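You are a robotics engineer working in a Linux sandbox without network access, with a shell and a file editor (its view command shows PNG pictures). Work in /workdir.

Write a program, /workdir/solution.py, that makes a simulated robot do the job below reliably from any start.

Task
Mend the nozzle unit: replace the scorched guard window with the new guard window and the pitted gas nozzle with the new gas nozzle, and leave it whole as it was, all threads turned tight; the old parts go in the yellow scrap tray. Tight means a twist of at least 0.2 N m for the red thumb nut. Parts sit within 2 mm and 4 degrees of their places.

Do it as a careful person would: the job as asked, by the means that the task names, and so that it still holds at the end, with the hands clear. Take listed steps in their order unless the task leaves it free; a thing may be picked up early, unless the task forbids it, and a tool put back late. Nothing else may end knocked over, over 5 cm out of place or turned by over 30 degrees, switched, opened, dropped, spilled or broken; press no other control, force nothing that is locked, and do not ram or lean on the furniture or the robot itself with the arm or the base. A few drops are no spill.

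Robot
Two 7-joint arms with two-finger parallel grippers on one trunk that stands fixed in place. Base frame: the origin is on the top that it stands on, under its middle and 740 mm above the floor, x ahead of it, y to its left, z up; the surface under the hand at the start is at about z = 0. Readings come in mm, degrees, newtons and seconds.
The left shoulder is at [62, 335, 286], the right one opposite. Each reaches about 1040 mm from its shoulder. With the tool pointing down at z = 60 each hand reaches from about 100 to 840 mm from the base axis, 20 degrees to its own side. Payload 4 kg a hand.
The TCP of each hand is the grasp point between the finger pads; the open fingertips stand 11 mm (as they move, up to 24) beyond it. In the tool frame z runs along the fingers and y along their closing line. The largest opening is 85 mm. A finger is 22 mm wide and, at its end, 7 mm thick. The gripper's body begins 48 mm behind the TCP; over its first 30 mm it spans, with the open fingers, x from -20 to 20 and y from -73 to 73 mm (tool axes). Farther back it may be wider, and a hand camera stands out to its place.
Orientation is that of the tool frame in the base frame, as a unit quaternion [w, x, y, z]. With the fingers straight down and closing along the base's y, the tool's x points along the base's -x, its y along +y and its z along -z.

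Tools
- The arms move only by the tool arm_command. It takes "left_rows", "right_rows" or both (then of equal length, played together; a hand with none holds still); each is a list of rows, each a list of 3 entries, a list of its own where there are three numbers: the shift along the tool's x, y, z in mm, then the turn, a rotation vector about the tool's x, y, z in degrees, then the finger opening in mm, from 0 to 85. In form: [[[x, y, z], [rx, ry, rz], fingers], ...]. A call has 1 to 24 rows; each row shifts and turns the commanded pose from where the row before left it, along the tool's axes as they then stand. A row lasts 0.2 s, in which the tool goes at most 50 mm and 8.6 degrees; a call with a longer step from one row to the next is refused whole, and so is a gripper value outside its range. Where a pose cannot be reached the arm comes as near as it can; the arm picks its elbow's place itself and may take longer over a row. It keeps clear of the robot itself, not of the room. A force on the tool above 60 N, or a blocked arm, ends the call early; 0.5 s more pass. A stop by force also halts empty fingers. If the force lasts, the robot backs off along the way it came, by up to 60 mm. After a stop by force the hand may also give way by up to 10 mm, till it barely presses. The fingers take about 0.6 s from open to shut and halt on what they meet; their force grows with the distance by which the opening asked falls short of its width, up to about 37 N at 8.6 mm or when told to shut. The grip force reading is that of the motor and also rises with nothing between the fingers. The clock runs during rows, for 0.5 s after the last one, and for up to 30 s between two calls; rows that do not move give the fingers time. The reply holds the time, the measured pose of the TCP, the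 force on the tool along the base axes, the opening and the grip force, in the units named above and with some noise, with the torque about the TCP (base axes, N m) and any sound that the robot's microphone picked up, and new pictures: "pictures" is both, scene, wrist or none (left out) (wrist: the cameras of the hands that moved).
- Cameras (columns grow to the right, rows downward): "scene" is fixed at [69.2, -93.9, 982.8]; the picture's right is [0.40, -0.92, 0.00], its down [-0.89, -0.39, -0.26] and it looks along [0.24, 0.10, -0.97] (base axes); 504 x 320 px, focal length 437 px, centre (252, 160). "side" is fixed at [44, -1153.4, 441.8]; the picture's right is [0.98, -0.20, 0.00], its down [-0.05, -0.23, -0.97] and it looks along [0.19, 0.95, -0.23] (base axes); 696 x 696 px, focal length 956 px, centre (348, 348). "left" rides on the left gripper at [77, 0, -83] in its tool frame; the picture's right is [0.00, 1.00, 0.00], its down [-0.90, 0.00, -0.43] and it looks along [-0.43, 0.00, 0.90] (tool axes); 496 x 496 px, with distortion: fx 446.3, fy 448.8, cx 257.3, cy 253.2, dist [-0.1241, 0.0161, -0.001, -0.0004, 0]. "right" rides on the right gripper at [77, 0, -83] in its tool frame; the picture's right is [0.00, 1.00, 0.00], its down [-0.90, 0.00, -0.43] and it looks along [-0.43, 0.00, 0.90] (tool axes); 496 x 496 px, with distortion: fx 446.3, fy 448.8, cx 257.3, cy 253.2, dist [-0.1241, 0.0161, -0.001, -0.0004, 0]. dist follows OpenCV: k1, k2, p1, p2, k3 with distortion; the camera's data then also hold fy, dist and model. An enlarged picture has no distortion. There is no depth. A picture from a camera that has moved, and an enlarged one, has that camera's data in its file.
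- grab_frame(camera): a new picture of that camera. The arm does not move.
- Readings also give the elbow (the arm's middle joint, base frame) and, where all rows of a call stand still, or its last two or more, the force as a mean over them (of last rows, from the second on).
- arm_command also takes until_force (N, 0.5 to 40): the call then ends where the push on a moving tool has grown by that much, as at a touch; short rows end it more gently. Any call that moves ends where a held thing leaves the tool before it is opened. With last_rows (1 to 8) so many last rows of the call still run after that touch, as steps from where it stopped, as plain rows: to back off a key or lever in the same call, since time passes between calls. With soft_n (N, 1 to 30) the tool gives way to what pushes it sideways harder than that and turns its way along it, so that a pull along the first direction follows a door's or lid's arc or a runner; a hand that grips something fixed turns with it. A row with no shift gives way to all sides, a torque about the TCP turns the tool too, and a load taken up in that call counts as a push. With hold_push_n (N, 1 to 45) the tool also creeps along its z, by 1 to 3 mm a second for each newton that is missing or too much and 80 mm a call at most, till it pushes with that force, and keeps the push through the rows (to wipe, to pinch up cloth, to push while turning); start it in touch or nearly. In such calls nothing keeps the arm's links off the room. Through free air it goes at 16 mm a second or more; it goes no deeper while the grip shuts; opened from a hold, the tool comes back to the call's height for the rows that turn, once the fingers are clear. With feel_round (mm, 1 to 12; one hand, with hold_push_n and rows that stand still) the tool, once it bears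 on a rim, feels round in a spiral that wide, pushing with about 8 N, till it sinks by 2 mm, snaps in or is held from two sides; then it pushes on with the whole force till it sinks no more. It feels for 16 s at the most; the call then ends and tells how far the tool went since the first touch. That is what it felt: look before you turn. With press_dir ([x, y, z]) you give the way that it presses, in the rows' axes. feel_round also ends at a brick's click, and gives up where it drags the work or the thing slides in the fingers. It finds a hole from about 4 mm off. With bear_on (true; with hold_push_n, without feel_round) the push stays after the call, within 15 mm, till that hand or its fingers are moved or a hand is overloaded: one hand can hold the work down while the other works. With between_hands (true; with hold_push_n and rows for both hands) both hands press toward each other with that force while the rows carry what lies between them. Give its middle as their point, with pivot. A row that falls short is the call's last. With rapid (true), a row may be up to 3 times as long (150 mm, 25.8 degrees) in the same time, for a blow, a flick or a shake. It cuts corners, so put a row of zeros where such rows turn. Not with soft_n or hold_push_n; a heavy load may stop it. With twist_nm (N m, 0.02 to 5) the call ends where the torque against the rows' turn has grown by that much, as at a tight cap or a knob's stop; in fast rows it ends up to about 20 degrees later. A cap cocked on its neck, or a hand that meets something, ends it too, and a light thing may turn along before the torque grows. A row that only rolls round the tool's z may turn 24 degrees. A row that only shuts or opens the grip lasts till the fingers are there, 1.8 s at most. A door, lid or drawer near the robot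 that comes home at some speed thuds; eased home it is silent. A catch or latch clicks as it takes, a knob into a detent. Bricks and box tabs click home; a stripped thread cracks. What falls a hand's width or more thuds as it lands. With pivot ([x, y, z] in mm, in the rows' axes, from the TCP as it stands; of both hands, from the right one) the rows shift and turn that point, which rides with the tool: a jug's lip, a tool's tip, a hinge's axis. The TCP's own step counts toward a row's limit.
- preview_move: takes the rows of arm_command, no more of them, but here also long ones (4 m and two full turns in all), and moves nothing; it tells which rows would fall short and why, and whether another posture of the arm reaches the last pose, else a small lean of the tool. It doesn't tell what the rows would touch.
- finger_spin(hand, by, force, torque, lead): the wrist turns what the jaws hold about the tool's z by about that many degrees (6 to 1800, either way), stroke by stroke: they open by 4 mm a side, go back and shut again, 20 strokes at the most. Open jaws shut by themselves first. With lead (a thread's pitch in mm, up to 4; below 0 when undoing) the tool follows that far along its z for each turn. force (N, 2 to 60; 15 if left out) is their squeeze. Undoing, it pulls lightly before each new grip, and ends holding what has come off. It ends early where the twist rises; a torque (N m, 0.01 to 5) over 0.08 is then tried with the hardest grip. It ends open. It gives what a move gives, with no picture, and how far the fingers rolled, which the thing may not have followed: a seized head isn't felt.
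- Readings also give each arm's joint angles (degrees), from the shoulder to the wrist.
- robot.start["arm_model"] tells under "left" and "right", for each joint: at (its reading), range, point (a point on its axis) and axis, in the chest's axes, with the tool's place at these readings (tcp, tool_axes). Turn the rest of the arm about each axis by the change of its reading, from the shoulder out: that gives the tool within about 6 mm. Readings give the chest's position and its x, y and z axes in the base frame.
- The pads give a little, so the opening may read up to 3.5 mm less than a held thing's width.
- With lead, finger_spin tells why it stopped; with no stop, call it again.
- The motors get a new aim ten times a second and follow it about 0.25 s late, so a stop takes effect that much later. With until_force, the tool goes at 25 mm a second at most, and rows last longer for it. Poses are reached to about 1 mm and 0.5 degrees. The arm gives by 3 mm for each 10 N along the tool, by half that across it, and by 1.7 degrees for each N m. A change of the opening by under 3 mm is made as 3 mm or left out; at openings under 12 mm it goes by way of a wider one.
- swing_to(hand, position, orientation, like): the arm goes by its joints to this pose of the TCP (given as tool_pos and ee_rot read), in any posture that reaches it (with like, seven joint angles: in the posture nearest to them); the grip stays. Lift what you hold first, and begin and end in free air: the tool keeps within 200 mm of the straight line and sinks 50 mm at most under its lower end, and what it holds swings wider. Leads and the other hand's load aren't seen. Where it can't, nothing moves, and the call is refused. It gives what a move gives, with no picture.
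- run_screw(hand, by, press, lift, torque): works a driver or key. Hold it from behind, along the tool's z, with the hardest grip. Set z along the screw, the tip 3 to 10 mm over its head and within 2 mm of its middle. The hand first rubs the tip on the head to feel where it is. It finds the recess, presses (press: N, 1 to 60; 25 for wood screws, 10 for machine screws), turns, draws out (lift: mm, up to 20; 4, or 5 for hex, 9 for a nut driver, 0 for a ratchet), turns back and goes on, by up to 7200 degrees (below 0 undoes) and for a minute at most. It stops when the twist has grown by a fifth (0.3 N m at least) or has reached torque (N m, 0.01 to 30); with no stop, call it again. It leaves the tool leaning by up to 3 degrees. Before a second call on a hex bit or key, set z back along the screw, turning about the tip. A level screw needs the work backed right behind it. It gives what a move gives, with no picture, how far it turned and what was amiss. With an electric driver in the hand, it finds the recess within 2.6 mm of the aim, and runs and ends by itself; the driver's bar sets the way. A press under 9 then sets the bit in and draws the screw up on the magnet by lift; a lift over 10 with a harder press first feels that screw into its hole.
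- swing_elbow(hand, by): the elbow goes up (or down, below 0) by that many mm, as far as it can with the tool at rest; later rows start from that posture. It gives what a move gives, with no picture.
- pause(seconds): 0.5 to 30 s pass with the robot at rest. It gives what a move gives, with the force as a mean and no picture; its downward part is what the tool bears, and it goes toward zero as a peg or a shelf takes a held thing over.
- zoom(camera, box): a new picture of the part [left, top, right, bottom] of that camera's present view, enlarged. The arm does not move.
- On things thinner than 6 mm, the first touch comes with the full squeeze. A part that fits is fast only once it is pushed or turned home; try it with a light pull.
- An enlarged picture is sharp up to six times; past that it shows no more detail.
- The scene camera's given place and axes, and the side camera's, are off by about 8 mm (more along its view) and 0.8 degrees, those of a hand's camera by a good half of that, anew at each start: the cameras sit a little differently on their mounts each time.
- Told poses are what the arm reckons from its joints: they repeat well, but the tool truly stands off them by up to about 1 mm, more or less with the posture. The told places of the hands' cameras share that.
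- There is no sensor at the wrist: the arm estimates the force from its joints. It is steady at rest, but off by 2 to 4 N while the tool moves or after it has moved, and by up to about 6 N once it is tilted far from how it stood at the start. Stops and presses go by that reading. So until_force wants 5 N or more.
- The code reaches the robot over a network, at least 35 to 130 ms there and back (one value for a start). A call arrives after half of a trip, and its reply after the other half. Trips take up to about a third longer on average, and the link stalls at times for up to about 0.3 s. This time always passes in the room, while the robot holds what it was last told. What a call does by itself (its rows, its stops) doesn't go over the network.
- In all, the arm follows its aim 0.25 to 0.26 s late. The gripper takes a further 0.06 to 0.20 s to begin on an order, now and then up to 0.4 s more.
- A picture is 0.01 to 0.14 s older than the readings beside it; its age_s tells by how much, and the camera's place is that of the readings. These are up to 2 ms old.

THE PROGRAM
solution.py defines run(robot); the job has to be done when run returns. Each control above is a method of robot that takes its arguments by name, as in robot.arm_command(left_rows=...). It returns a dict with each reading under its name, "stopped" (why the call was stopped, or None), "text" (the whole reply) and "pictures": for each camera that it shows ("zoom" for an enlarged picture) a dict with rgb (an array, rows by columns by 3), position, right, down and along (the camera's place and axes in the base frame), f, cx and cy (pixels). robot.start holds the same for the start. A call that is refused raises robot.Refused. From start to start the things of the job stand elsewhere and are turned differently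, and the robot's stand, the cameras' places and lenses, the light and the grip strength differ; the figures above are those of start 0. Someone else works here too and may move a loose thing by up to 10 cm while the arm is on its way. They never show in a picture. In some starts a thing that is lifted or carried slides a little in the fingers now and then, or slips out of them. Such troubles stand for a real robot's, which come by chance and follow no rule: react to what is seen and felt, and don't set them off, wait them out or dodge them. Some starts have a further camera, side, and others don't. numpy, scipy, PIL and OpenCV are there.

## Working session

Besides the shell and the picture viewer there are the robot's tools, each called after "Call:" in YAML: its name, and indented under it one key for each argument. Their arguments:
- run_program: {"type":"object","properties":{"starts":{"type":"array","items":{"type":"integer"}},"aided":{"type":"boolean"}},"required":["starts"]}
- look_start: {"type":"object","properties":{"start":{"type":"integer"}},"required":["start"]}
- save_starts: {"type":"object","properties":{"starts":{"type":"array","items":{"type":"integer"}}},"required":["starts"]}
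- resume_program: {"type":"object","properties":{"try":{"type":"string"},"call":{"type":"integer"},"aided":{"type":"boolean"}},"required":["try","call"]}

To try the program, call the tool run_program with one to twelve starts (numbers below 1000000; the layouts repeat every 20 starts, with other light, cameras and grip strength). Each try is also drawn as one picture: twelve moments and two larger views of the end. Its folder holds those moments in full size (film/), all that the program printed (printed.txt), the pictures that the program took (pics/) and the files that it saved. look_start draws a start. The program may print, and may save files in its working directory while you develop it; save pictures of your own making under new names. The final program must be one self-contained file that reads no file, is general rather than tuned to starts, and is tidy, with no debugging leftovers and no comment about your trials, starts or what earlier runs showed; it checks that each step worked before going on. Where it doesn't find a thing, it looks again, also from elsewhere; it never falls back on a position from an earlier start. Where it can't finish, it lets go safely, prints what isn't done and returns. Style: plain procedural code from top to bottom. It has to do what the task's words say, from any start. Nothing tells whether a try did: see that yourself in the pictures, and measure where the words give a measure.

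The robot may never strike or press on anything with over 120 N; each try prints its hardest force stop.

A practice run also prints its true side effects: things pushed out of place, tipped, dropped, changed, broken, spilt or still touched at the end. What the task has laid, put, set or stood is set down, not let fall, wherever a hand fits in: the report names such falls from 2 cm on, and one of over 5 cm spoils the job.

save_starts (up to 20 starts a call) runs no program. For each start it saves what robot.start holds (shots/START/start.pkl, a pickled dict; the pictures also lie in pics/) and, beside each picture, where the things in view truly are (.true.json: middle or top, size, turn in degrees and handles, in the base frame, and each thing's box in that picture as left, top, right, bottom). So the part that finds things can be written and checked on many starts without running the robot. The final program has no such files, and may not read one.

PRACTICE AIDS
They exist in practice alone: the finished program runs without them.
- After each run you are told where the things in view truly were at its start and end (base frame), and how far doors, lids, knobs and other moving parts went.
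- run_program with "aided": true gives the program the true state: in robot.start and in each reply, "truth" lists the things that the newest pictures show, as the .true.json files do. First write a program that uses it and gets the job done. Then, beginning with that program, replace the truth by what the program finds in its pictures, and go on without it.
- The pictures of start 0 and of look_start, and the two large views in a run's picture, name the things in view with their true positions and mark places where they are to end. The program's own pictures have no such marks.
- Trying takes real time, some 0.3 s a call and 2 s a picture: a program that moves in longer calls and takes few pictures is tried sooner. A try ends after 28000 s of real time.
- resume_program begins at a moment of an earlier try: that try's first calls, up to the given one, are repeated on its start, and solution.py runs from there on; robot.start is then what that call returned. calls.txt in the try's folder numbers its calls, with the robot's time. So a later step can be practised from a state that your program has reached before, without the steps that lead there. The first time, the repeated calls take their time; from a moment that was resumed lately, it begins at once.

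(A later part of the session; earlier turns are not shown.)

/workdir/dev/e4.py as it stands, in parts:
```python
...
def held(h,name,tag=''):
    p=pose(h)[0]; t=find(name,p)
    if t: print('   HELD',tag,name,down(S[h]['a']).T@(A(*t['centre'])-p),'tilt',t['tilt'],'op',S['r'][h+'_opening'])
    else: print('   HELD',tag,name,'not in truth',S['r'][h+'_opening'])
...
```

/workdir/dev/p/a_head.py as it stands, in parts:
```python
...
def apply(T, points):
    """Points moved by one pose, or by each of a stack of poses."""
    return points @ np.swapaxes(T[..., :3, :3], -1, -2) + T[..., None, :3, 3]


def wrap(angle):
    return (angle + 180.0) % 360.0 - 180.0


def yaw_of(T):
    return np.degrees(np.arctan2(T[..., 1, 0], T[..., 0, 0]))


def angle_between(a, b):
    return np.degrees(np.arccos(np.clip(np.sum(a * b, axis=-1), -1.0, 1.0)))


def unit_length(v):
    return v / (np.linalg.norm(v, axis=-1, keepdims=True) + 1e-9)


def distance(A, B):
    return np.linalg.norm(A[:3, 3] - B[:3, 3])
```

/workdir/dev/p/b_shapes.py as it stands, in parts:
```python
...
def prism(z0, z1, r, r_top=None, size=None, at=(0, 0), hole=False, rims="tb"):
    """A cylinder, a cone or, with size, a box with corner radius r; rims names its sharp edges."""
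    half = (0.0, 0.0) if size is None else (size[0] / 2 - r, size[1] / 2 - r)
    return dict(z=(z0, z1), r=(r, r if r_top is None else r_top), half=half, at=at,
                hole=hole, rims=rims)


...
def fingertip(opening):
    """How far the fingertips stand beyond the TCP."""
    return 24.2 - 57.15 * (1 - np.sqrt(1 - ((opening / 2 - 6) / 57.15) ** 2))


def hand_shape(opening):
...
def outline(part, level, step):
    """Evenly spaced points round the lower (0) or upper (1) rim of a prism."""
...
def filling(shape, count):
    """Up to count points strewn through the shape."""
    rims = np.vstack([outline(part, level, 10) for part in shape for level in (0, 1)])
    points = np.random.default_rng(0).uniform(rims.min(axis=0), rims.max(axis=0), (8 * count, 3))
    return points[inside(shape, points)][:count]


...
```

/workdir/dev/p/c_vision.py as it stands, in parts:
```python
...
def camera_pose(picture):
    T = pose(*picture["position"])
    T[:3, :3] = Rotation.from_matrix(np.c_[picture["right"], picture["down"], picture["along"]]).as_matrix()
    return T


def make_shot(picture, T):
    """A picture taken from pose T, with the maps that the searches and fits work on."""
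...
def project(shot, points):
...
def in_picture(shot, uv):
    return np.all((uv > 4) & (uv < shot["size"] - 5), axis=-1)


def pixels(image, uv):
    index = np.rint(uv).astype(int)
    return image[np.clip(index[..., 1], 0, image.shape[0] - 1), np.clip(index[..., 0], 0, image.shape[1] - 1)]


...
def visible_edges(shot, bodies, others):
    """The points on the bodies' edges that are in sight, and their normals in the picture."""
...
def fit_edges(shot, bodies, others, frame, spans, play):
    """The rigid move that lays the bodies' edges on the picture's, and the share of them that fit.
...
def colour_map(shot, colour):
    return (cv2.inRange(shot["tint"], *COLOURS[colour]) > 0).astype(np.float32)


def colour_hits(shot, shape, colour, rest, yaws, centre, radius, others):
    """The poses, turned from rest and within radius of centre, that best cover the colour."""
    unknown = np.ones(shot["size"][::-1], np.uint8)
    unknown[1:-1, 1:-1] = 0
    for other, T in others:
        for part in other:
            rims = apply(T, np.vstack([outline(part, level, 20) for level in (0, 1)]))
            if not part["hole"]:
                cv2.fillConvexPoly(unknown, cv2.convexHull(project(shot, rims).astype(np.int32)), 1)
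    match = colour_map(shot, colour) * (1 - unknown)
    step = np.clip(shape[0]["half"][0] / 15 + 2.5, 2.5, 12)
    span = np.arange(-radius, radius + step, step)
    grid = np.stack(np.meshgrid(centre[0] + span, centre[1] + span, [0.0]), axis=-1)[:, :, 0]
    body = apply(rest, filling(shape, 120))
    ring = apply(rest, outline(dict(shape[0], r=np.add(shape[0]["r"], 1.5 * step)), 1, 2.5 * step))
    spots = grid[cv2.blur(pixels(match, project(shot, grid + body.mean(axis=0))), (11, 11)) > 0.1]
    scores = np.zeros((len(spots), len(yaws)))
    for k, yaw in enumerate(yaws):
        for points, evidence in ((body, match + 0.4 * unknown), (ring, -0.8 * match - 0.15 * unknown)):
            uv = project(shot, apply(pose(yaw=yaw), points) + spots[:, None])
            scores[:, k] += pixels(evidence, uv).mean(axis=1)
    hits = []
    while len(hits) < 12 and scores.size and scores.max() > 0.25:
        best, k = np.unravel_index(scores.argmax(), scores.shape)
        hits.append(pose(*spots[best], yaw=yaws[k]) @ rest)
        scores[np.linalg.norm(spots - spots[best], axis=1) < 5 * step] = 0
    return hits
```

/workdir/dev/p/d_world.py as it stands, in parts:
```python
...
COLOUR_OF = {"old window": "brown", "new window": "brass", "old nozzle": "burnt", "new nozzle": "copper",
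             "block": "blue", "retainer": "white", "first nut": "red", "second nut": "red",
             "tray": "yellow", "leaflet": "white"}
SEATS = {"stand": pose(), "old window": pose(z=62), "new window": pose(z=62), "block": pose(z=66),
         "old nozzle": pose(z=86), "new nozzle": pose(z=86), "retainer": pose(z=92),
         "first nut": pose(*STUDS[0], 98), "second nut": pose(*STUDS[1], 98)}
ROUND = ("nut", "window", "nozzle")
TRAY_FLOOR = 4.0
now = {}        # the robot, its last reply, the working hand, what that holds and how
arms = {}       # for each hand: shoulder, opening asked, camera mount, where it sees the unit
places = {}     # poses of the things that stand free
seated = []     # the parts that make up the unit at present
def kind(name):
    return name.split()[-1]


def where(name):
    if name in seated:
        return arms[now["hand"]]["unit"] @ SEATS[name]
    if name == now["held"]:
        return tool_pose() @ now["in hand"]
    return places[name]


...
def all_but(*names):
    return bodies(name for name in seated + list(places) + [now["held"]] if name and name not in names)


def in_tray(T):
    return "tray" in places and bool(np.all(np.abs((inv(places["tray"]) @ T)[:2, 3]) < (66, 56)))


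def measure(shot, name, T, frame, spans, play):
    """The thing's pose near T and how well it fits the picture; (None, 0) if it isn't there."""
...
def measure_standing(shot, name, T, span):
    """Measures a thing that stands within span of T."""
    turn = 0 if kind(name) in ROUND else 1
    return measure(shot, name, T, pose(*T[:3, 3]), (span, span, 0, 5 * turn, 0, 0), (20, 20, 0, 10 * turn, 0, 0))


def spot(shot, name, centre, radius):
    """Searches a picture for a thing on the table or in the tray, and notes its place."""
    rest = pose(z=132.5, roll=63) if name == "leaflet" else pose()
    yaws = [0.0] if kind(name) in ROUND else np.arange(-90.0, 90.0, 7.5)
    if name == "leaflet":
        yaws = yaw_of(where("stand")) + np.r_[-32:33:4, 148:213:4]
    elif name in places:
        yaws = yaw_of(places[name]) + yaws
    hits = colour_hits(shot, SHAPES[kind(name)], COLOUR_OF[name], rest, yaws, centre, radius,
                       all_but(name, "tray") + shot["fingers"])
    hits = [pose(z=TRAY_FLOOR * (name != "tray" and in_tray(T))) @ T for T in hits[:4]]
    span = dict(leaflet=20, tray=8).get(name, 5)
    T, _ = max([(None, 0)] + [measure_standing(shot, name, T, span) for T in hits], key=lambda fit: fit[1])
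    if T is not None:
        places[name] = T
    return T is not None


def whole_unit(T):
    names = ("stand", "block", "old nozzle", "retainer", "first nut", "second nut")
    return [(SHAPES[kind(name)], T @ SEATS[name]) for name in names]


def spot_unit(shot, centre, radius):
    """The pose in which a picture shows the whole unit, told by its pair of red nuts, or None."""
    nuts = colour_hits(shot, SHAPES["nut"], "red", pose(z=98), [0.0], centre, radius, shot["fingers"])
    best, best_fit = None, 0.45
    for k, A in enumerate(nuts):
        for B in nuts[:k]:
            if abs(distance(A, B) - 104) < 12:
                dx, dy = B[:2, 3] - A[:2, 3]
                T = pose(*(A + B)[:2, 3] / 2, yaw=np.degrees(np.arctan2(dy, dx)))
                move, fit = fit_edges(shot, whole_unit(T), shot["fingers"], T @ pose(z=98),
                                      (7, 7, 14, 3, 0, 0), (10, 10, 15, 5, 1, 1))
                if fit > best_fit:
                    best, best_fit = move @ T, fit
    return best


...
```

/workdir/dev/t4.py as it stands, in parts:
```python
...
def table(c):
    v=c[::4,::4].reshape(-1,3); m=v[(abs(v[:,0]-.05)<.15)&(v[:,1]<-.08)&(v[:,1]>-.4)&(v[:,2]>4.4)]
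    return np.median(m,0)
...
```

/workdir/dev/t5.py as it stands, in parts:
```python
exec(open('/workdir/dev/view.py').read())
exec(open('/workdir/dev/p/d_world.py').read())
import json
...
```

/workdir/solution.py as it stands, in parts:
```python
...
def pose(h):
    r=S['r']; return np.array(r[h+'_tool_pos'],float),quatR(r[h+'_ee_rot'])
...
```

View /workdir/dev/a.png

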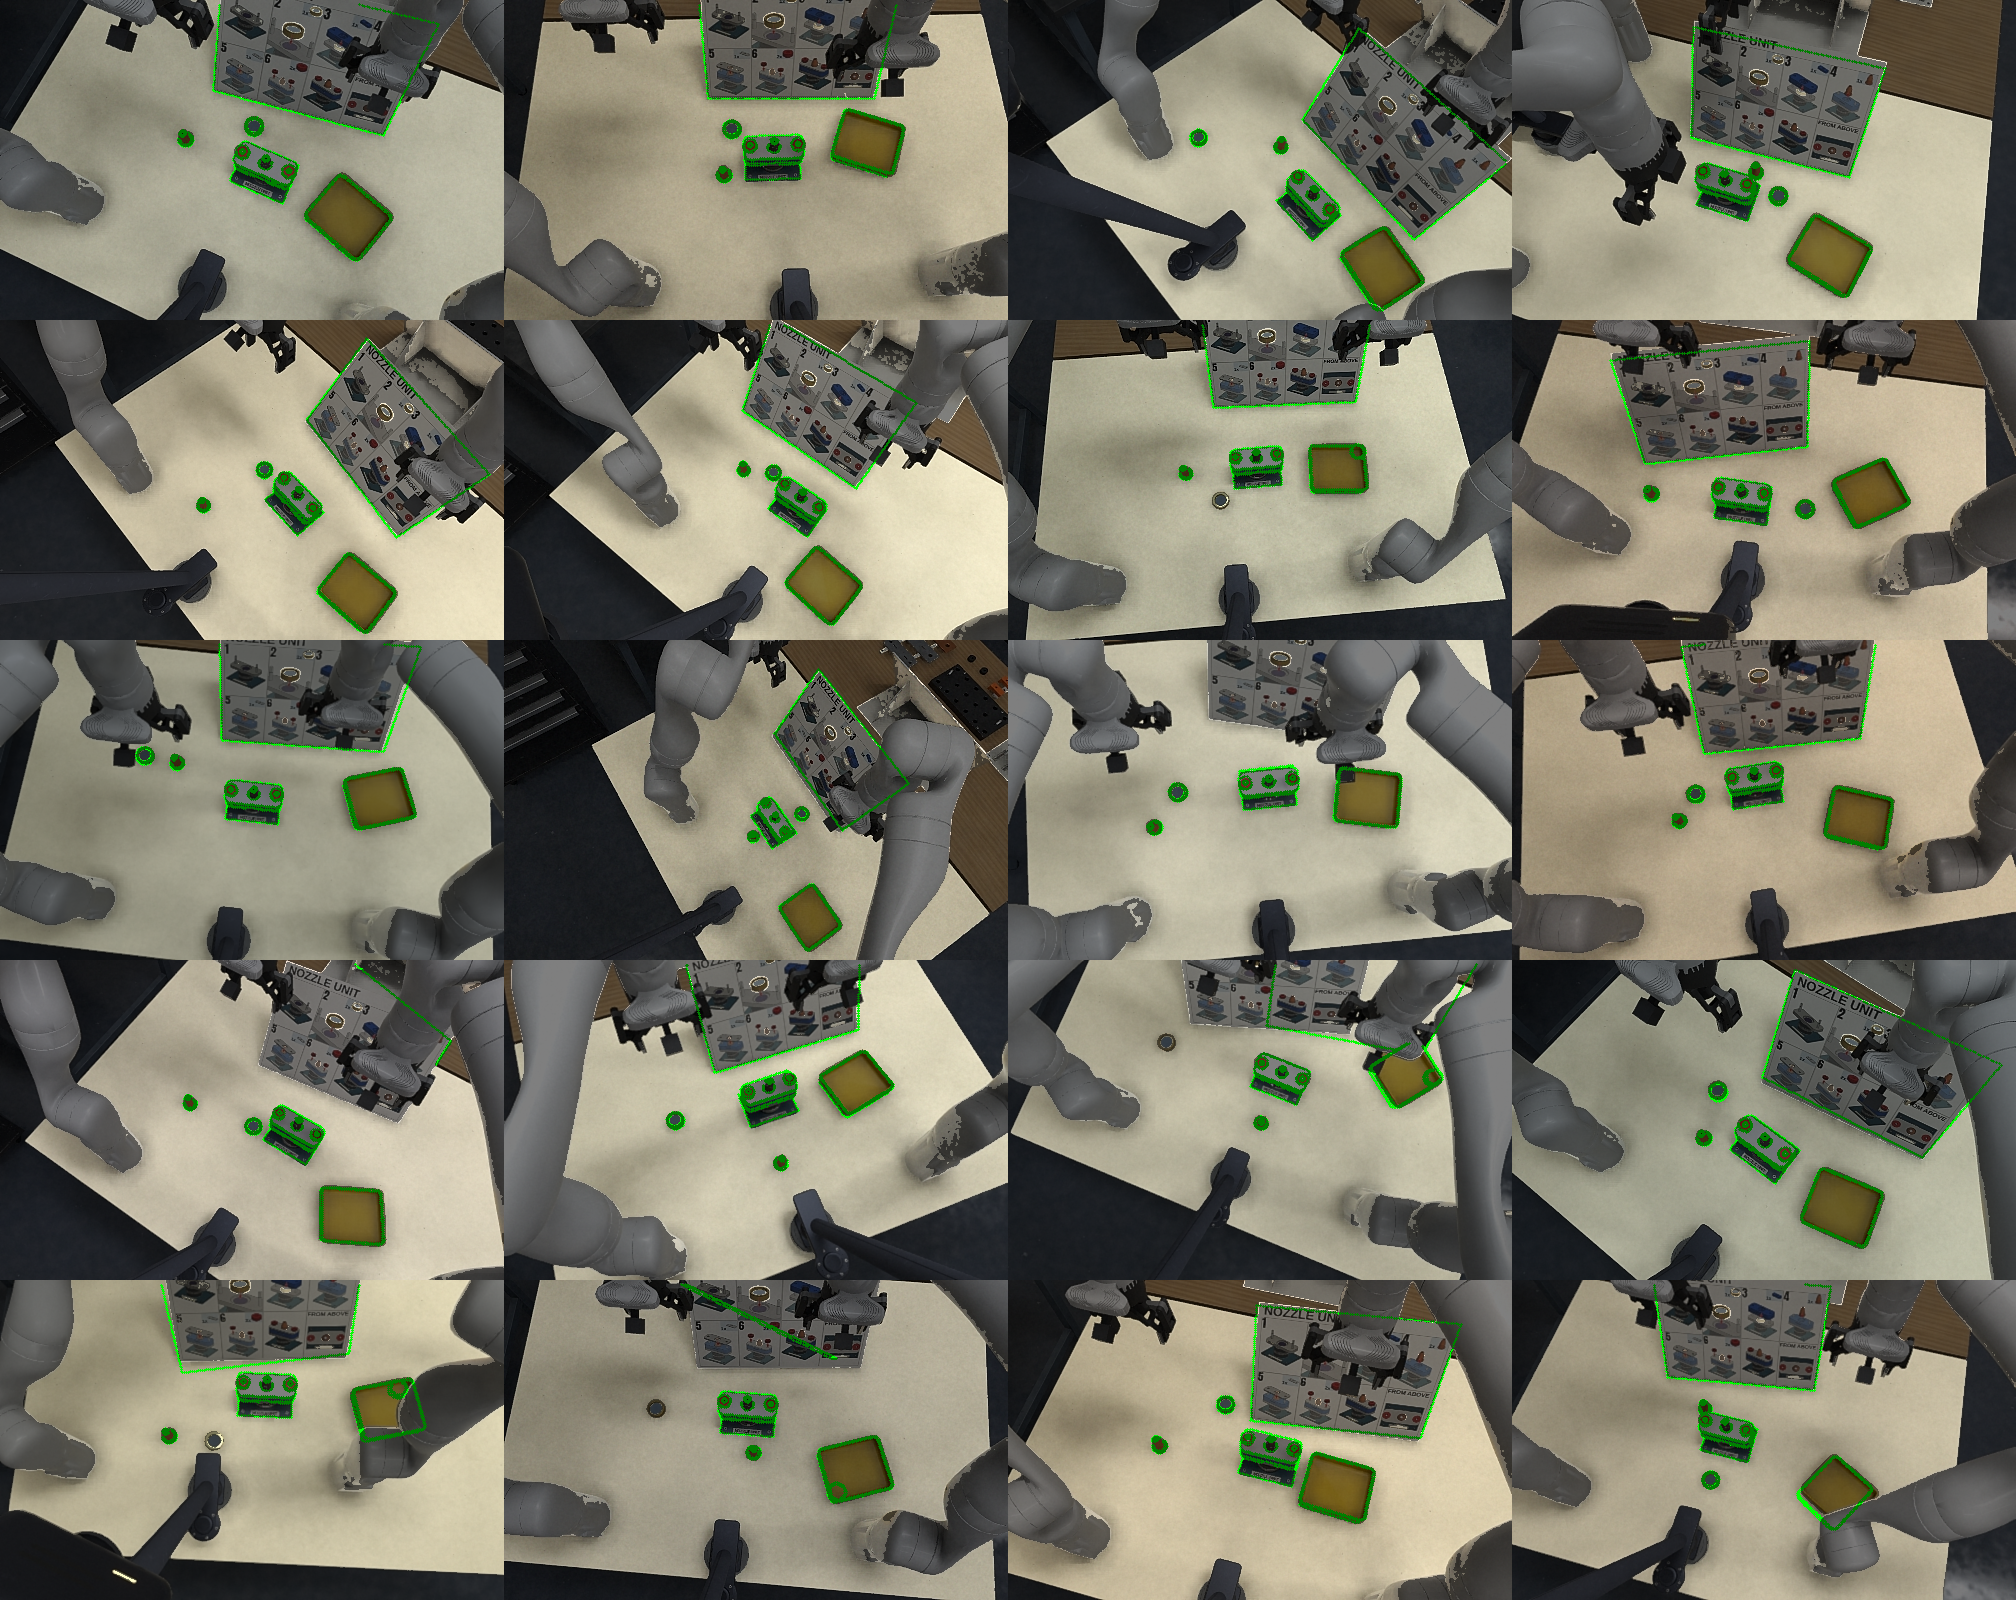

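```bash
cd /workdir && python3 - <<'E'
s=open('dev/p/c_vision.py').read()
s=s.replace('''    """The poses, turned from rest and within radius of centre, that best cover the colour."""''','''    """The poses, turned from rest and within radius of centre, that best cover the colour, with scores."""''')
s=s.replace("hits.append(pose(*spots[best], yaw=yaws[k]) @ rest)","hits.append((pose(*spots[best], yaw=yaws[k]) @ rest, scores[best, k]))")
open('dev/p/c_vision.py','w').write(s)
s=open('dev/p/d_world.py').read()
old=s[s.index('def spot(shot'):s.index('def whole_unit')]
new='''def spot(shot, name, centre, radius, support="table"):
    """Searches a picture for a thing on the table or in the tray, and notes its place."""
    rest, yaws = pose(z=TRAY_FLOOR if support == "tray" else 0), np.arange(-90.0, 90.0, 7.5)
    if name == "leaflet":
        rest, yaws = pose(z=132.5, roll=63), yaw_of(where("stand")) + np.r_[-32:33:4, 148:213:4]
    elif kind(name) in ROUND:
        yaws = [0.0]
    elif name in places:
        yaws += yaw_of(places[name])
    hits = colour_hits(shot, SHAPES[kind(name)], COLOUR_OF[name], rest, yaws, centre, radius,
                       all_but(name, support) + shot["fingers"])
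    best, best_merit = None, 0.0
    for T, score in [hit for hit in hits if support == "table" or in_tray(hit[0])][:4]:
        T, fit = measure_standing(shot, name, T, dict(leaflet=24, tray=8).get(name, 5))
        if T is not None and fit + 2 * score > best_merit:
            best, best_merit = T, fit + 2 * score
    if best is not None:
        places[name] = best
    return best is not None


'''
s=s.replace(old,new)
s=s.replace('''    nuts = colour_hits(shot, SHAPES["nut"], "red", pose(z=98), [0.0], centre, radius, shot["fingers"])
''','''    hits = colour_hits(shot, SHAPES["nut"], "red", pose(z=98), [0.0], centre, radius, shot["fingers"])
    nuts = [T for T, score in hits if score > 0.5]
''').replace("(7, 7, 14, 3, 0, 0)","(8, 8, 14, 3, 0, 0)")
open('dev/p/d_world.py','w').write(s)
E
cat > dev/p/e_motion.py <<'E'
# ---------------------------------------------------------------- room and reach

CELL, MAP_ORIGIN, MAP_SIZE = 2.0, np.array([-200.0, -850.0]), (850, 600)
POST = [prism(0, 60, 50), box(-95, 88, -28, 28, 0, 115), box(-200, 15, -22, 22, 0, 900)]
ARM_BASE = [prism(0, 900, 56)]
UPPER_ARM, FOREARM, WRIST_TO_TCP = 420.0, 314.0, 310.0


def cells(points):
    return (points[..., :2] - MAP_ORIGIN) / CELL


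def height_map(*without):
    """The height of all that stands on the table, the robot's own post and arm bases included."""
    heights = np.zeros(MAP_SIZE, np.float32)
    fixed = [(POST, pose())] + [(ARM_BASE, pose(*arm["shoulder"][:2])) for arm in arms.values()]
    for shape, T in fixed + all_but(now["held"], *without):
        layer = np.zeros_like(heights)
        for part in shape:
            rims = apply(T, np.vstack([outline(part, level, 6) for level in (0, 1)]))
            low, high = rims[:, 2].min(), rims[:, 2].max()
            for level in np.arange(low, high, 12 if T[2, 2] < 0.9 else np.inf):
                hull = cv2.convexHull(np.rint(cells(rims[rims[:, 2] >= level])).astype(np.int32))
                if not part["hole"]:
                    cv2.fillConvexPoly(layer, hull, float(min(high, level + 12) if T[2, 2] < 0.9 else high))
                    heights = np.maximum(heights, layer) if shape is not SHAPES["tray"] else heights
                elif shape is SHAPES["tray"]:
                    cv2.fillConvexPoly(layer, hull, float(low))
        heights = np.maximum(heights, layer)
    return heights


def widened(heights, margin):
    size = 2 * int(round(margin / CELL)) + 1
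    return cv2.dilate(heights, cv2.getStructuringElement(cv2.MORPH_ELLIPSE, (size, size)))


def hull_points(shape):
    rims = [outline(part, level, 9) for part in shape for level in (0, 1) if not part["hole"]]
    return np.vstack(rims + [filling(shape, 200)])


def posture(hand, tools):
    """For each tool pose, with the elbow up: the wrist's distance from the shoulder, its bend, its roll."""
    wrist = tools[:, :3, 3] - WRIST_TO_TCP * tools[:, :3, 2] - arms[hand]["shoulder"]
    reach = np.linalg.norm(wrist, axis=1)
    cosine = (reach ** 2 + FOREARM ** 2 - UPPER_ARM ** 2) / (2 * reach * FOREARM)
    slope = np.arcsin(wrist[:, 2] / reach) - np.arccos(np.clip(cosine, -1, 1))
    forearm = np.c_[unit_length(wrist[:, :2]) * np.cos(slope)[:, None], np.sin(slope)]
    hinge = np.cross(forearm, tools[:, :3, 2])
    roll = np.arctan2((hinge * tools[:, :3, 0]).sum(axis=1), -(hinge * tools[:, :3, 1]).sum(axis=1))
    return reach, angle_between(forearm, tools[:, :3, 2]), np.degrees(roll)


def pose_costs(hand, tools, points, maps):
    """How awkward each tool pose is: infinite where it is out of reach or the points would touch.

    maps are height maps, widened by a narrow, a middling and a wide margin."""
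    reach, bend, roll = posture(hand, tools)
    cost = (0.4 * np.maximum(np.abs(roll) - 100, 0) + 2 * np.maximum(28 - bend, 0)
            + 0.4 * np.maximum(reach - 600, 0) + 0.03 * np.abs(roll))
    free = (reach > 262) & (reach < 705) & (bend > 10) & (bend < 110) & (np.abs(roll) < 152)
    placed = apply(tools[free], points)
    touching = [(placed[..., 2] < pixels(heights, cells(placed))).sum(axis=1) for heights in maps]
    cost[free] += np.where(touching[0] > 0, np.inf, 14 * np.sqrt(touching[1]) + 5 * np.sqrt(touching[2]))
    return np.where(free, cost, np.inf)


def margin_maps(*without):
    heights = height_map(*without)
    return [widened(heights, margin) for margin in (2, 8, 18)]


# ---------------------------------------------------------------- moving

def reading(what):
    return now["reply"][now["hand"] + "_" + what]


def tool_pose():
    w, x, y, z = reading("ee_rot")
    T = pose(*reading("tool_pos"))
    T[:3, :3] = Rotation.from_quat([x, y, z, w]).as_matrix()
    return T


def rows_through(poses):
    rows, last = [], tool_pose()
    for T in poses:
        step, last = inv(last) @ T, T
        turn = Rotation.from_matrix(step[:3, :3]).as_rotvec(degrees=True)
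        rows.append([np.round(step[:3, 3], 4).tolist(), np.round(turn, 4).tolist(), arms[now["hand"]]["opening"]])
    return rows


def play(poses, **options):
    """Moves the working hand through the poses, a row each. False if the call was stopped."""
    rows = rows_through(poses)
    for k in range(0, len(rows), 24):
        now["reply"] = now["robot"].arm_command(**{now["hand"] + "_rows": rows[k:k + 24]}, **options)
        if now["reply"]["stopped"]:
            return False
    return True


def straight(start, goal, step):
    """Poses along a straight way, at most step mm and 8 degrees apart."""
    turn = Rotation.from_matrix(start[:3, :3].T @ goal[:3, :3]).as_rotvec(degrees=True)
    count = int(np.ceil(max(distance(start, goal) / step, np.linalg.norm(turn) / 8, 0.01)))
    poses = []
    for share in np.arange(1, count + 1) / count:
        poses.append(pose(*(start + share * (goal - start))[:3, 3]))
        poses[-1][:3, :3] = start[:3, :3] @ Rotation.from_rotvec(share * turn, degrees=True).as_matrix()
    return poses


def move(goal, step=30, **options):
    return play(straight(tool_pose(), goal, step), **options)


def rise(by, step=30, **options):
    return move(pose(z=by) @ tool_pose(), step, **options)


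def set_fingers(opening):
    arms[now["hand"]]["opening"] = opening
    play([tool_pose()])


def way_to(goal):
    """Poses round the shoulder to the goal, each as high as the hand and its load need to pass."""
    arm, ends = arms[now["hand"]], np.array([tool_pose(), goal])
    x, y = (ends[:, :2, 3] - arm["shoulder"][:2]).T
    radius, azimuth = np.hypot(x, y), np.degrees(np.arctan2(y, x))
    angles = Rotation.from_matrix(ends[:, :3, :3]).as_euler("ZYX", degrees=True)
    angles[:, 2] %= 360
    roll_now = reading("joint angles")[6] * (1 if now["hand"] == "right" else -1)
    turn = azimuth[1] - azimuth[0] + posture(now["hand"], ends)[2][1] - roll_now
    angles[1, 0] = angles[0, 0] + turn + wrap(angles[1, 0] - angles[0, 0] - turn)
    ends = np.c_[radius, azimuth, ends[:, 2, 3], angles]
    length = np.hypot(np.ptp(radius), np.radians(np.ptp(azimuth)) * radius.max())
    count = int(np.ceil(max(length / (28 if now["held"] else 42), np.linalg.norm(np.ptp(angles, axis=0)) / 7.8, 1)))
    way = np.array([pose(*arm["shoulder"][:2], yaw=a) @ pose(r, 0, z, yaw - a, pitch, roll)
                    for r, a, z, yaw, pitch, roll in np.linspace(*ends, count + 1)])
    points = hull_points(hand_shape(max(arm["opening"], reading("opening"))))
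    if now["held"]:
        points = np.vstack([points, apply(now["in hand"], hull_points(SHAPES[kind(now["held"])]))])
    placed = apply(way, points)
    ground = np.clip(pixels(widened(height_map(), 18), cells(placed)), now["floor"], None)
    lifts = np.where(ground > 800, 0, ground + 14 - placed[..., 2]).max(axis=1)
    wrists = way[:, :3, 3] - WRIST_TO_TCP * way[:, :3, 2] - arm["shoulder"]
    lifts = np.maximum(lifts, np.sqrt(np.maximum(275 ** 2 - (wrists[:, :2] ** 2).sum(axis=1), 0)) - wrists[:, 2])
    heights = np.pad(way[:, 2, 3] + np.maximum(lifts, 0), 1, mode="edge")
    way[:, 2, 3] = np.maximum.reduce([heights[:-2], heights[1:-1], heights[2:]])
    return list(way) + [goal]


def travel(goal, then=None):
    """Goes to the goal over all that is in the way, if it and the pose then are within reach."""
    way = way_to(goal)
    sample = way[:-2:1 + len(way) // 18] + way[-2:] + ([] if then is None else [then])
    preview = now["robot"].preview_move(**{now["hand"] + "_rows": rows_through(sample)})
    if "every row is in reach" not in preview["text"]:
        return False
    poses = [tool_pose()]
    for T in way:
        poses += straight(poses[-1], T, 32 if now["held"] else 48)
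    if not play(poses[1:]):
        rise(30)
        return False
    return distance(tool_pose(), goal) < 6


def park():
    """Takes the working hand up and out to its own side, clear of the table and the other arm."""
    x, y, _ = arms[now["hand"]]["shoulder"]
    goal = pose(x, y, yaw=72 * np.sign(y)) @ pose(340, 0, 380, -70 * np.sign(y), 0, 180)
    if distance(tool_pose(), goal) > 20 and not travel(goal):
        rise(max(380 - tool_pose()[2, 3], 10))
        now["reply"] = now["robot"].swing_to(hand=now["hand"], position=goal[:3, 3].tolist(),
                                             orientation=np.roll(Rotation.from_matrix(goal[:3, :3]).as_quat(), 1).tolist())
    now["reply"] = now["robot"].swing_elbow(hand=now["hand"], by=300)


def use(hand):
    if hand != now["hand"]:
        park()
        now["hand"] = hand


# ---------------------------------------------------------------- looking

def look():
    """A picture from the working hand's camera, taken at rest."""
    play([tool_pose()], pictures="wrist")
    arm, picture, tool = arms[now["hand"]], now["reply"]["pictures"][now["hand"]], tool_pose()
    told = arm.setdefault("told mount", inv(tool) @ camera_pose(picture))
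    tool[:3, :3] = camera_pose(picture)[:3, :3] @ told[:3, :3].T
    shot = make_shot(picture, tool @ arm.get("mount", told))
    shot.update(tool=tool, fingers=[(hand_shape(max(reading("opening"), 0))[:6], tool)])
    return shot


def look_at_scene():
    park()
    picture = now["robot"].grab_frame(camera="scene")["pictures"]["scene"]
    return make_shot(picture, now["scene shift"] @ camera_pose(picture))


def views_of(hand, point, height):
    """Tool poses from which the hand's camera sees the point from all sides, and their costs."""
    views = np.array([pose(*point[:2], height, yaw) @ pose(x=0.36 * (height - point[2]) - 35, roll=180)
                      for yaw in range(0, 360, 15)])
    return views, pose_costs(hand, views, hull_points(hand_shape(85)), margin_maps())


def look_over(point, height):
    """Takes a hand over the point and looks; None if neither gets there."""
    for hand in sorted(arms, key=lambda hand: hand != now["hand"]):
        views, costs = views_of(hand, point, height)
        if np.isfinite(costs.min()):
            use(hand)
            costs += 0.2 * np.abs(wrap(yaw_of(views) - yaw_of(tool_pose())))
            if travel(views[costs.argmin()]):
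                return look()
    return None


def sweep(centre):
    """Hand camera pictures of the whole table, nearest to centre first, each with the point it shows."""
    points = [np.array([x, y, 0.0]) for x in (190, 400, 610) for y in (-420, -210, 0, 210, 420)]
    for point in sorted(points, key=lambda point: np.linalg.norm(point[:2] - centre)):
        shot = look_over(point, 320)
        if shot is not None:
            yield shot, point


def spot_anywhere(shot, name, centre, radius):
    if spot(shot, name, centre, radius):
        return True
    return name in SEATS and "tray" in places and spot(shot, name, places["tray"][:2, 3], 80, "tray")


def find(name):
    """Looks for a thing where it last was, then with the scene camera, then all over the table."""
    last = places.get(name, where("stand"))[:2, 3]
    if name in places:
        shot = look_over([*last, 0], 240)
        if shot is not None and (back_in_seat(shot, name) or spot_anywhere(shot, name, last, 260)):
            return
    if not spot_anywhere(look_at_scene(), name, last, 520):
        if not any(spot_anywhere(shot, name, point, 300) for shot, point in sweep(last)):
            raise RuntimeError(f"the {name} is nowhere to be seen")


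def back_in_seat(shot, name):
    """Whether the picture shows the part sitting properly in the unit; it is then noted as seated."""
    if name not in SEATS or distance(places[name], where("stand") @ pose(z=90)) > 130:
        return False
    seat = where("stand") @ SEATS[name]
    T, _ = measure(shot, name, seat, seat, (1, 1, 3, 0, 0, 0), (0.6, 0.6, 5, 0.3, 3, 3))
    if T is None or distance(T, seat) > 1.6 or angle_between(T[:3, 2], seat[:3, 2]) > 3:
        return False
    del places[name]
    seated.append(name)
    return True


def calibrate(hand, guess):
    """Looks at the unit from three sides to learn where the hand's camera and the unit really are."""
    use(hand)
    views, costs = views_of(hand, [*guess[:2, 3], 70], 225 if "leaflet" in places else 300)
    rolls = posture(hand, views)[2]
    sightings = []
    for roll in sorted((-115, 0, 115), key=lambda roll: roll * (1 if hand == "left" else -1)):
        if travel(views[np.argmin(np.abs(rolls - roll) + 1e3 * np.isinf(costs))]):
            shot = look()
            T = spot_unit(shot, guess[:2, 3], 110)
            if T is not None:
                T = fit_edges(shot, whole_unit(T), shot["fingers"], T @ pose(z=98), [0] * 6, (9, 9, 9, 3, 2, 2))[0] @ T
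                points = visible_edges(shot, whole_unit(T), shot["fingers"])[0]
                sightings.append((shot, apply(inv(T), points), project(shot, points)))
                guess = pose(*T[:2, 3], yaw=yaw_of(guess) + wrap(2 * (yaw_of(T) - yaw_of(guess))) / 2)
                if abs(wrap(yaw_of(T) - yaw_of(guess))) > 90:
                    sightings[-1][1][:, :2] *= -1

    def misses(x):
        errors = [project(dict(shot, T=shot["T"] @ pose(*x[:6])), apply(guess @ pose(*x[6:8], yaw=x[8]), points)) - uv
                  for shot, points, uv in sightings]
        return np.concatenate([e.ravel() / np.sqrt(len(e)) for e in errors] + [x[:6] / (30, 30, 30, 2, 2, 2)])

    if len(sightings) < 2:
        return False
    x = least_squares(misses, np.zeros(9)).x
    arms[hand].update(mount=arms[hand]["told mount"] @ pose(*x[:6]), unit=guess @ pose(*x[6:8], yaw=x[8]))
    return np.linalg.norm(misses(x)) < 4


def survey():
    """Finds the unit and all the other things, and calibrates both hand cameras on the unit."""
    for hand in ("left", "right"):
        now["hand"] = hand
        park()
    scene = look_at_scene()
    seen = spot_unit(scene, (400, 0), 500)
    unit = seen
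    if unit is None:
        sightings = (spot_unit(shot, point, 300) for shot, point in sweep((300, 0)))
        unit = next((T for T in sightings if T is not None), None)
    if unit is None:
        raise RuntimeError("the nozzle unit is nowhere to be seen")
    unit = pose(*unit[:2, 3], yaw=yaw_of(unit))
    for arm in arms.values():
        arm["unit"] = unit
    seated.extend(["stand", "old window", "block", "old nozzle", "retainer", "first nut", "second nut"])
    if spot(scene, "leaflet", unit[:2, 3], 360):
        now["floor"] = 50
    for hand in ("left", "right"):
        if not (calibrate(hand, unit) or calibrate(hand, arms[hand]["unit"])):
            raise RuntimeError(f"the {hand} hand's camera gives no clear view of the unit")
    if seen is not None:
        now["scene shift"] = pose(*(where("stand") - unit)[:2, 3])
        scene["T"] = now["scene shift"] @ scene["T"]
    for name in ("leaflet", "tray", "new window", "new nozzle"):
        if not spot(scene, name, where("stand")[:2, 3], 360 if name == "leaflet" else 520):
            find(name)
    now["floor"] = 50
    rows, columns = np.indices(MAP_SIZE)
    uv = project(scene, np.dstack([MAP_ORIGIN + CELL * np.dstack([columns, rows]), 0 * rows]))
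    now["bare table"] = (pixels(cv2.medianBlur(colour_map(scene, "table"), 3), uv) > 0) & in_picture(scene, uv)


E
cat > dev/p/f_job.py <<'E'
# ---------------------------------------------------------------- picking and placing

# For each kind of part: width between the pads, opening to pass over it, fingertips' height over its foot.
GRIPS = {"nut": (27, 38, 3.3), "window": (42, 56, 5.5), "nozzle": (26, 44, 10.0),
         "block": (54, 68, 6.0), "retainer": (54, 68, 1.2)}
HEIGHTS = {"nut": 16, "window": 14, "nozzle": 48, "block": 26, "retainer": 6}
# The height of a part's foot at which it is free of the unit.
FREE_AT = {"nut": STUD_TOP, "window": 66, "nozzle": 92, "block": STUD_TOP, "retainer": 134}


def grasp(name, lean):
    """The tool's pose in a part's frame, for a grip that leans about the closing line."""
    width, _, tips = GRIPS[kind(name)]
    sine = np.sin(np.radians(lean))
    aside = np.clip(9 * sine, -5, 5)
    return (pose(z=tips + abs(11 * sine) - aside * sine, pitch=lean, roll=180)
            @ pose(x=aside, z=-fingertip(width)))


def hand_points(name):
    width, opening, _ = GRIPS[kind(name)]
    return np.vstack([hull_points(hand_shape(opening)), hull_points(hand_shape(width)[:2])])


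def spins(name, step):
    return np.array([pose(yaw=yaw) for yaw in range(0, 360, step if kind(name) in ROUND else 180)])


def stroke_poses(hand, centre):
    """The tool round a nut, at every 20 degrees of a stroke, from its anticlockwise end."""
    x, y = centre[:2, 3] - arms[hand]["shoulder"][:2]
    return np.array([pose(*centre[:3, 3], yaw=np.degrees(np.arctan2(y, x)) + turn) for turn in range(140, -141, -20)])


def aside_goals(name):
    """Poses on bare table with room round the part, and their costs."""
    bare = now["bare table"] & (height_map(name) == 0)
    room = CELL * cv2.distanceTransform(bare.astype(np.uint8), cv2.DIST_L2, 5)
    x, y = where("stand")[:2, 3]
    spots = [(x + dx, y + dy) for dx in range(-300, 301, 25) for dy in range(-300, 301, 25)]
    goals = np.array([pose(*at, yaw=yaw) for at in spots if pixels(room, cells(np.array(at))) > 35
                      for yaw in ([0] if kind(name) in ROUND else range(0, 180, 30))]).reshape(-1, 4, 4)
    gaps = pixels(room, cells(apply(goals, outline(SHAPES[kind(name)][0], 0, 15)))).min(axis=1)
    costs = 2.5 * np.maximum(55 - gaps, 0) + 0.3 * np.linalg.norm(goals[:, :2, 3] - (x, y), axis=1)
    best = [k for k in np.argsort(costs) if gaps[k] > 15][:120:1 if kind(name) not in ROUND else 3]
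    return goals[best], costs[best]


def goals_for(name, destination):
    """The poses in which the part may end, and their costs."""
    if destination == "unit":
        turns = spins(name, 10) if kind(name) in ROUND else pose()[None]
        return where("stand") @ SEATS[name] @ turns, np.zeros(len(turns))
    if destination == "tray":
        spots = [(x, y) for x in (-32, -16, 0, 16, 32) for y in (-18, 0, 18)]
        goals = places["tray"] @ np.array([pose(x, y, TRAY_FLOOR) for x, y in spots])
        costs = np.array([32.0 - abs(x) + abs(y) / 2 for x, y in spots])
    else:
        goals, costs = aside_goals(name)
    turns = spins(name, 20)
    return (goals[:, None] @ turns).reshape(-1, 4, 4), np.repeat(costs, len(turns))


def placing_costs(hand, name, in_hand, goals, destination, maps):
    """The cost of bringing a part, held as in_hand, to each of the goals."""
    points = hand_points(name)
    if destination != "unit":
        points = np.vstack([points, apply(in_hand @ pose(z=2), hull_points(SHAPES[kind(name)]))])
    elif kind(name) == "nut":
        tools = stroke_poses(hand, goals[0]) @ inv(in_hand)
        upright = angle_between(in_hand[:3, 2], (0, 0, -1)) < 4
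        cost = pose_costs(hand, tools, points, margin_maps(name, *seated)).mean() if upright else np.inf
        return np.full(len(goals), cost)
    return pose_costs(hand, goals @ inv(in_hand), points, maps)


def plan_grips(name, destination):
    """Ways to grip the part from which it can be taken to the destination: (hand, grasp), best first."""
    maps, (goals, goal_costs) = margin_maps(name), goals_for(name, destination)
    plans = []
    for lean in (0, 15, -15, 30, -30):
        for hand in arms:
            grasps = spins(name, 10) @ grasp(name, lean)
            tools = where(name) @ grasps
            costs = pose_costs(hand, tools, hand_points(name), maps) + 3 * abs(lean)
            costs += 0.05 * np.abs(wrap(yaw_of(tools) - yaw_of(tool_pose()))) if hand == now["hand"] else 45
            onward = None
            for k in np.argsort(costs)[:18:3] if kind(name) in ROUND else (0, 1):
                if np.isfinite(costs[k]) and (onward is None or kind(name) not in ROUND):
                    onward = np.min(goal_costs + placing_costs(hand, name, inv(grasps[k]), goals, destination, maps),
                                    initial=np.inf)
                if np.isfinite(costs[k]) and np.isfinite(onward):
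                    plans.append((costs[k] + onward, hand, grasps[k]))
        if plans and min(plan[0] for plan in plans) < 45 + goal_costs.min():
            break
    return [plan[1:] for plan in sorted(plans, key=lambda plan: plan[0])]


def still_there(name, span):
    """Looks at the part the hand is making for; False if it has gone or moved by more than span."""
    shot, before = look(), where(name)
    if name in seated:
        remeasure_unit(shot)
        return True
    T, _ = measure_standing(shot, name, before, min(span, 4))
    if T is not None:
        places[name] = T
    elif not spot_anywhere(shot, name, before[:2, 3], 160):
        rise(50)
        find(name)
        return False
    turned = kind(name) not in ROUND and abs(wrap(yaw_of(places[name]) - yaw_of(before))) > 2 * span
    return distance(places[name], before) < span and not turned


def approach(name, hand, grip):
    """Brings the open fingers round the part, looking on the way. False if that did not work."""
    use(hand)
    set_fingers(GRIPS[kind(name)][1])
    over = HEIGHTS[kind(name)] - GRIPS[kind(name)][2] + 8
    if not travel(pose(z=max(over + 35, 65)) @ where(name) @ grip, then=where(name) @ grip):
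        return False
    if not still_there(name, 6):
        return False
    move(pose(z=over) @ where(name) @ grip, 20)
    if not still_there(name, 3):
        return False
    arrived = move(where(name) @ grip, 5, until_force=9)
    if (arrived or distance(tool_pose(), where(name) @ grip) < 1.5) and still_there(name, 2.5):
        return True
    rise(over)
    return False


def take(name, grip):
    """Notes the part between the shut fingers as held."""
    in_hand = inv(tool_pose()) @ where(name)
    if kind(name) in ROUND:
        places[name] = where(name)
    now["in hand"] = pose(in_hand[0, 3] - inv(grip)[0, 3], 0, in_hand[2, 3] - inv(grip)[2, 3]) @ inv(grip)
    places.pop(name, None)
    if name in seated:
        seated.remove(name)
    now["held"] = name


def let_go():
    """Opens the fingers and notes where the part was left."""
    name = now["held"]
    places[name] = where(name)
    now["held"] = None
    set_fingers(GRIPS[kind(name)][1])


def holding():
    """Whether the part is still between the fingers; if it has slipped out, it is searched for."""
    name = now["held"]
    if reading("opening") > GRIPS[kind(name)][0] - 6:
        return True
    print(f"the {name} slipped out of the fingers")
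    let_go()
    places[name] = pose(*places[name][:2, 3], yaw=yaw_of(places[name]))
    find(name)
    return False


def measure_held(shot):
    """Updates how the part sits between the fingers."""
    name, tool = now["held"], shot["tool"]
    frame = tool @ pose(*now["in hand"][:3, 3]) @ pose(z=-GRIPS[kind(name)][2] - 3)
    T, _ = measure(shot, name, tool @ now["in hand"], frame, (4, 0, 7, 0, 0, 0), (2, 0.4, 3, 0.2, 1, 0.2))
    if T is not None:
        now["in hand"] = inv(tool) @ T
    return T is not None


def pick(name, destination, attempt):
    """Grips and lifts the part. False if it is not in the hand afterwards."""
    plans = plan_grips(name, destination) or plan_grips(name, "aside")
    if not plans:
        raise RuntimeError(f"neither hand has room to grip the {name}")
    hand, grip = plans[attempt // 2 % len(plans)]
    if not approach(name, hand, grip):
        return False
    set_fingers(0)
    if abs(reading("opening") - GRIPS[kind(name)][0] + 1) > 3.5:
        set_fingers(GRIPS[kind(name)][1])
        rise(HEIGHTS[kind(name)] + 10)
        return False
    lift = FREE_AT[kind(name)] + 8 - where(name)[2, 3] if name in seated else 15
    take(name, grip)
    rise(lift, 10)
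    return holding()


def hover(name, destination):
    """Carries the held part to above the best goal. Returns that goal, or None."""
    goals, costs = goals_for(name, destination)
    costs = costs + placing_costs(now["hand"], name, now["in hand"], goals, destination, margin_maps())
    costs += 0.05 * np.abs(wrap(yaw_of(goals @ inv(now["in hand"])) - yaw_of(tool_pose())))
    if destination == "unit" and kind(name) == "nut":
        goals, costs = stroke_poses(now["hand"], goals[0])[:1] @ pose(yaw=-yaw_of(inv(now["in hand"]))), costs[:1]
    height = dict(unit=FREE_AT[kind(name)] + 12, tray=66, aside=25)[destination]
    for k in np.argsort(costs)[:12:4]:
        tool = goals[k] @ inv(now["in hand"])
        if np.isfinite(costs[k]) and travel(pose(z=height - goals[k][2, 3]) @ tool, then=tool):
            return goals[k]
        if reading("opening") < GRIPS[kind(name)][0] - 6:
            break
    return None


def foot_height():
    return where(now["held"])[2, 3]


def lower_onto(goal):
    """Lowers the held part until it bears on something. True if that is at the goal."""
    move(pose(z=min(10, foot_height() - goal[2, 3])) @ goal @ inv(now["in hand"]), 5, until_force=9)
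    if foot_height() < goal[2, 3] + 12:
        move(pose(z=-5) @ goal @ inv(now["in hand"]), 3, until_force=6)
    return foot_height() < goal[2, 3] + 2.5


def set_down(name, destination):
    """Stands the held part in the tray or aside on the table. True if it was let go there."""
    goal = hover(name, destination)
    if not holding() or goal is None:
        return False
    shot = look()
    measure_held(shot)
    if destination == "tray":
        before = places["tray"]
        if not spot(shot, "tray", before[:2, 3], 140):
            rise(80)
            spot(look(), "tray", before[:2, 3], 220)
        if distance(places["tray"], before) > 5 or abs(wrap(yaw_of(places["tray"]) - yaw_of(before))) > 6:
            return False
    landed = lower_onto(goal)
    if not holding():
        return False
    if not landed:
        now["bare table"] &= np.hypot(*(np.indices(MAP_SIZE).T - cells(goal[:3, 3])[::-1]).T) > 20
        rise(40)
        return False
    let_go()
    places[name] = pose(*places[name][:2, 3], goal[2, 3], yaw_of(places[name]))
    rise(HEIGHTS[kind(name)] + 45)
    still_there(name, 4)
    return True


def line_up(name):
    """Carries the held part over its seat and lines it up there by sight. Returns the goal, or None."""
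    goal = hover(name, "unit")
    if not holding() or goal is None:
        return None
    goal = inv(where("stand")) @ goal
    shot = look()
    if not measure_held(shot):
        return None
    remeasure_unit(shot)
    goal = where("stand") @ goal
    move(pose(z=FREE_AT[kind(name)] + 4 - goal[2, 3]) @ goal @ inv(now["in hand"]), 4, until_force=9)
    return goal


def insert(name):
    """Seats the held part in the unit, feeling for the way where it catches. True if it was let go there."""
    goal = line_up(name)
    if goal is None:
        return False
    for _ in range(3):
        rise(goal[2, 3] - 4 - foot_height(), 4, until_force=10)
        if foot_height() < goal[2, 3] + 1.5 or reading("opening") < GRIPS[kind(name)][0] - 6:
            break
        play([tool_pose()] * 2, hold_push_n=10, feel_round=3)
    if not holding():
        return False
    if foot_height() > goal[2, 3] + 2:
        rise(FREE_AT[kind(name)] + 10 - foot_height(), 8)
        return False
    let_go()
    rise(max(HEIGHTS[kind(name)] + 25, 60))
    shot = look()
    if back_in_seat(shot, name):
        remeasure_unit(shot)
    return True


# ---------------------------------------------------------------- the thumb nuts

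PITCH, STROKE = 1.25, 280.0


def roll(by, advance, **options):
    """Rolls the tool clockwise about its own axis and advances it along that."""
    count = int(np.ceil(abs(by) / 23.5))
    return play([tool_pose() @ pose(z=advance * k / count, yaw=by * k / count) for k in range(1, count + 1)], **options)


def on_thread():
    """Whether the gripped nut holds against a light pull."""
    height = tool_pose()[2, 3]
    rise(3.5)
    fast = tool_pose()[2, 3] - height < 1.4
    rise(-3.5)
    return fast


def regrip(by, height):
    """Opens the fingers, rolls back round the nut to the given height and shuts them again."""
    set_fingers(36)
    roll(by, tool_pose()[2, 3] - height)
    set_fingers(0)


def unscrew(name):
    """Turns the nut off its stud and keeps it in the hand."""
    grip, maps = grasp(name, 0), margin_maps(*seated)
    costs = {hand: pose_costs(hand, stroke_poses(hand, where(name)) @ grip, hand_points(name), maps).mean()
             + 30 * (hand != now["hand"]) for hand in arms}
    for hand in sorted(costs, key=costs.get):
        start = pose(yaw=yaw_of(stroke_poses(hand, where(name))[-1]) - yaw_of(where(name))) @ grip
        if np.isfinite(costs[hand]) and approach(name, hand, start):
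            break
    else:
        raise RuntimeError(f"neither hand gets round the {name}")
    height, lead = (where(name) @ grip)[2, 3], PITCH * STROKE / 360
    set_fingers(0)
    for strokes in range(1, 16):
        roll(-STROKE, -lead)
        if strokes >= 4 and not on_thread():
            break
        regrip(STROKE, height + min(strokes * lead, 7.5))
    else:
        set_fingers(GRIPS["nut"][1])
        raise RuntimeError(f"the {name} does not come off")
    seated.remove(name)
    now.update({"held": name, "in hand": inv(grip)})
    rise(14, 7)


def screw_on(name):
    """Starts the held nut on its stud and turns it down tight. True if it was let go there."""
    goal = line_up(name)
    if goal is None:
        return False
    rise(-10, 2, until_force=6)
    roll(STROKE, 0, hold_push_n=5)
    if not holding():
        return False
    if not on_thread():
        rise(14, 7)
        return False
    foot, twists = foot_height(), []
    let_go()
    height, lead = (goal @ grasp(name, 0))[2, 3], PITCH * STROKE / 360
    for strokes in range(1, 13):
        regrip(-STROKE, height + max(foot - goal[2, 3], 0))
        twists = []
        for _ in range(1 if strokes < 5 else 6):
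            share = 1 if strokes < 5 else 1 / 6
            roll(STROKE * share, lead * share * (foot > goal[2, 3]))
            twists.append(reading("wrist_torque")[2])
        foot -= lead
        if strokes >= 6 and np.mean(twists) > 0.22:
            break
    else:
        set_fingers(GRIPS["nut"][1])
        raise RuntimeError(f"the {name} does not get tight")
    set_fingers(GRIPS["nut"][1])
    rise(50)
    if not back_in_seat(look(), name):
        raise RuntimeError(f"the {name} is tight but not down on the retainer")
    return True


# ---------------------------------------------------------------- the job

def arrived(name, destination):
    if name == now["held"] or name in seated:
        return name in seated and destination == "unit"
    T = places[name]
    if destination == "tray":
        return in_tray(T)
    return destination == "aside" and T[2, 3] < 10 and T[2, 2] > 0.99


def bring(name, destination):
    """Takes the part to the unit, the tray or aside, and goes on until it is seen to be there."""
    misses = 0
    for attempt in range(14):
        if arrived(name, destination):
            return
        if name != now["held"]:
            if kind(name) == "nut" and name in seated:
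                unscrew(name)
            elif not pick(name, destination, attempt):
                continue
        if misses == 2:
            misses = 0
            set_down(name, "aside")
        elif destination != "unit":
            misses += not set_down(name, destination)
        else:
            misses += not (screw_on(name) if kind(name) == "nut" else insert(name))
        misses *= name == now["held"]
    if not arrived(name, destination):
        raise RuntimeError(f"the {name} could not be put where it belongs")


STEPS = [("first nut", "aside"), ("second nut", "aside"), ("retainer", "aside"), ("old nozzle", "tray"),
         ("block", "aside"), ("old window", "tray"), ("new window", "unit"), ("block", "unit"),
         ("new nozzle", "unit"), ("retainer", "unit"), ("first nut", "unit"), ("second nut", "unit")]


def run(robot):
    now.update({"robot": robot, "reply": robot.start, "hand": "right", "held": None,
                "floor": 275, "scene shift": pose()})
    for hand in ("left", "right"):
        base = np.add(robot.start["arm_model"][hand]["point"][0], robot.start["chest position"])
        arms[hand] = dict(shoulder=np.r_[base[:2], robot.start["chest position"][2]], opening=85)
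    to_do = list(STEPS)
    try:
        survey()
        while to_do:
            bring(*to_do[0])
            print("done: %s to %s" % to_do.pop(0))
    except (RuntimeError, robot.Refused) as trouble:
        print(f"stopped: {trouble}")
        print("not done: " + ", ".join("%s to %s" % step for step in to_do))
        if now["held"]:
            set_down(now["held"], "aside")
    park()
E
cat > dev/build.py <<'E'
import sys,glob
s=''.join(open(f).read() for f in sorted(glob.glob('/workdir/dev/p/*.py')))
if len(sys.argv)>1: s+=''.join(open('/workdir/dev/'+f).read() for f in sys.argv[1:])
open('/workdir/solution.py','w').write(s); print(len(s.split('\n')),'lines')
E
cat > dev/fake.py <<'E'
import sys,pickle,json,glob,time
exec(''.join(open(f).read() for f in sorted(glob.glob('/workdir/dev/p/*.py'))))
np.set_printoptions(precision=0,suppress=True,linewidth=200)
class R:
    class Refused(Exception): pass
    def __init__(s,st):
        s.start=st; s.r=dict(st,stopped=None); s.t=0; s.calls=0; s.pics=0; s.T={}
        for h in('left','right'):
            q=st[h+'_ee_rot']; T=pose(*st[h+'_tool_pos']); T[:3,:3]=Rotation.from_quat([*q[1:],q[0]]).as_matrix(); s.T[h]=T
    def preview_move(s,**k): return dict(text='every row is in reach')
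    def swing_elbow(s,**k): return s.r
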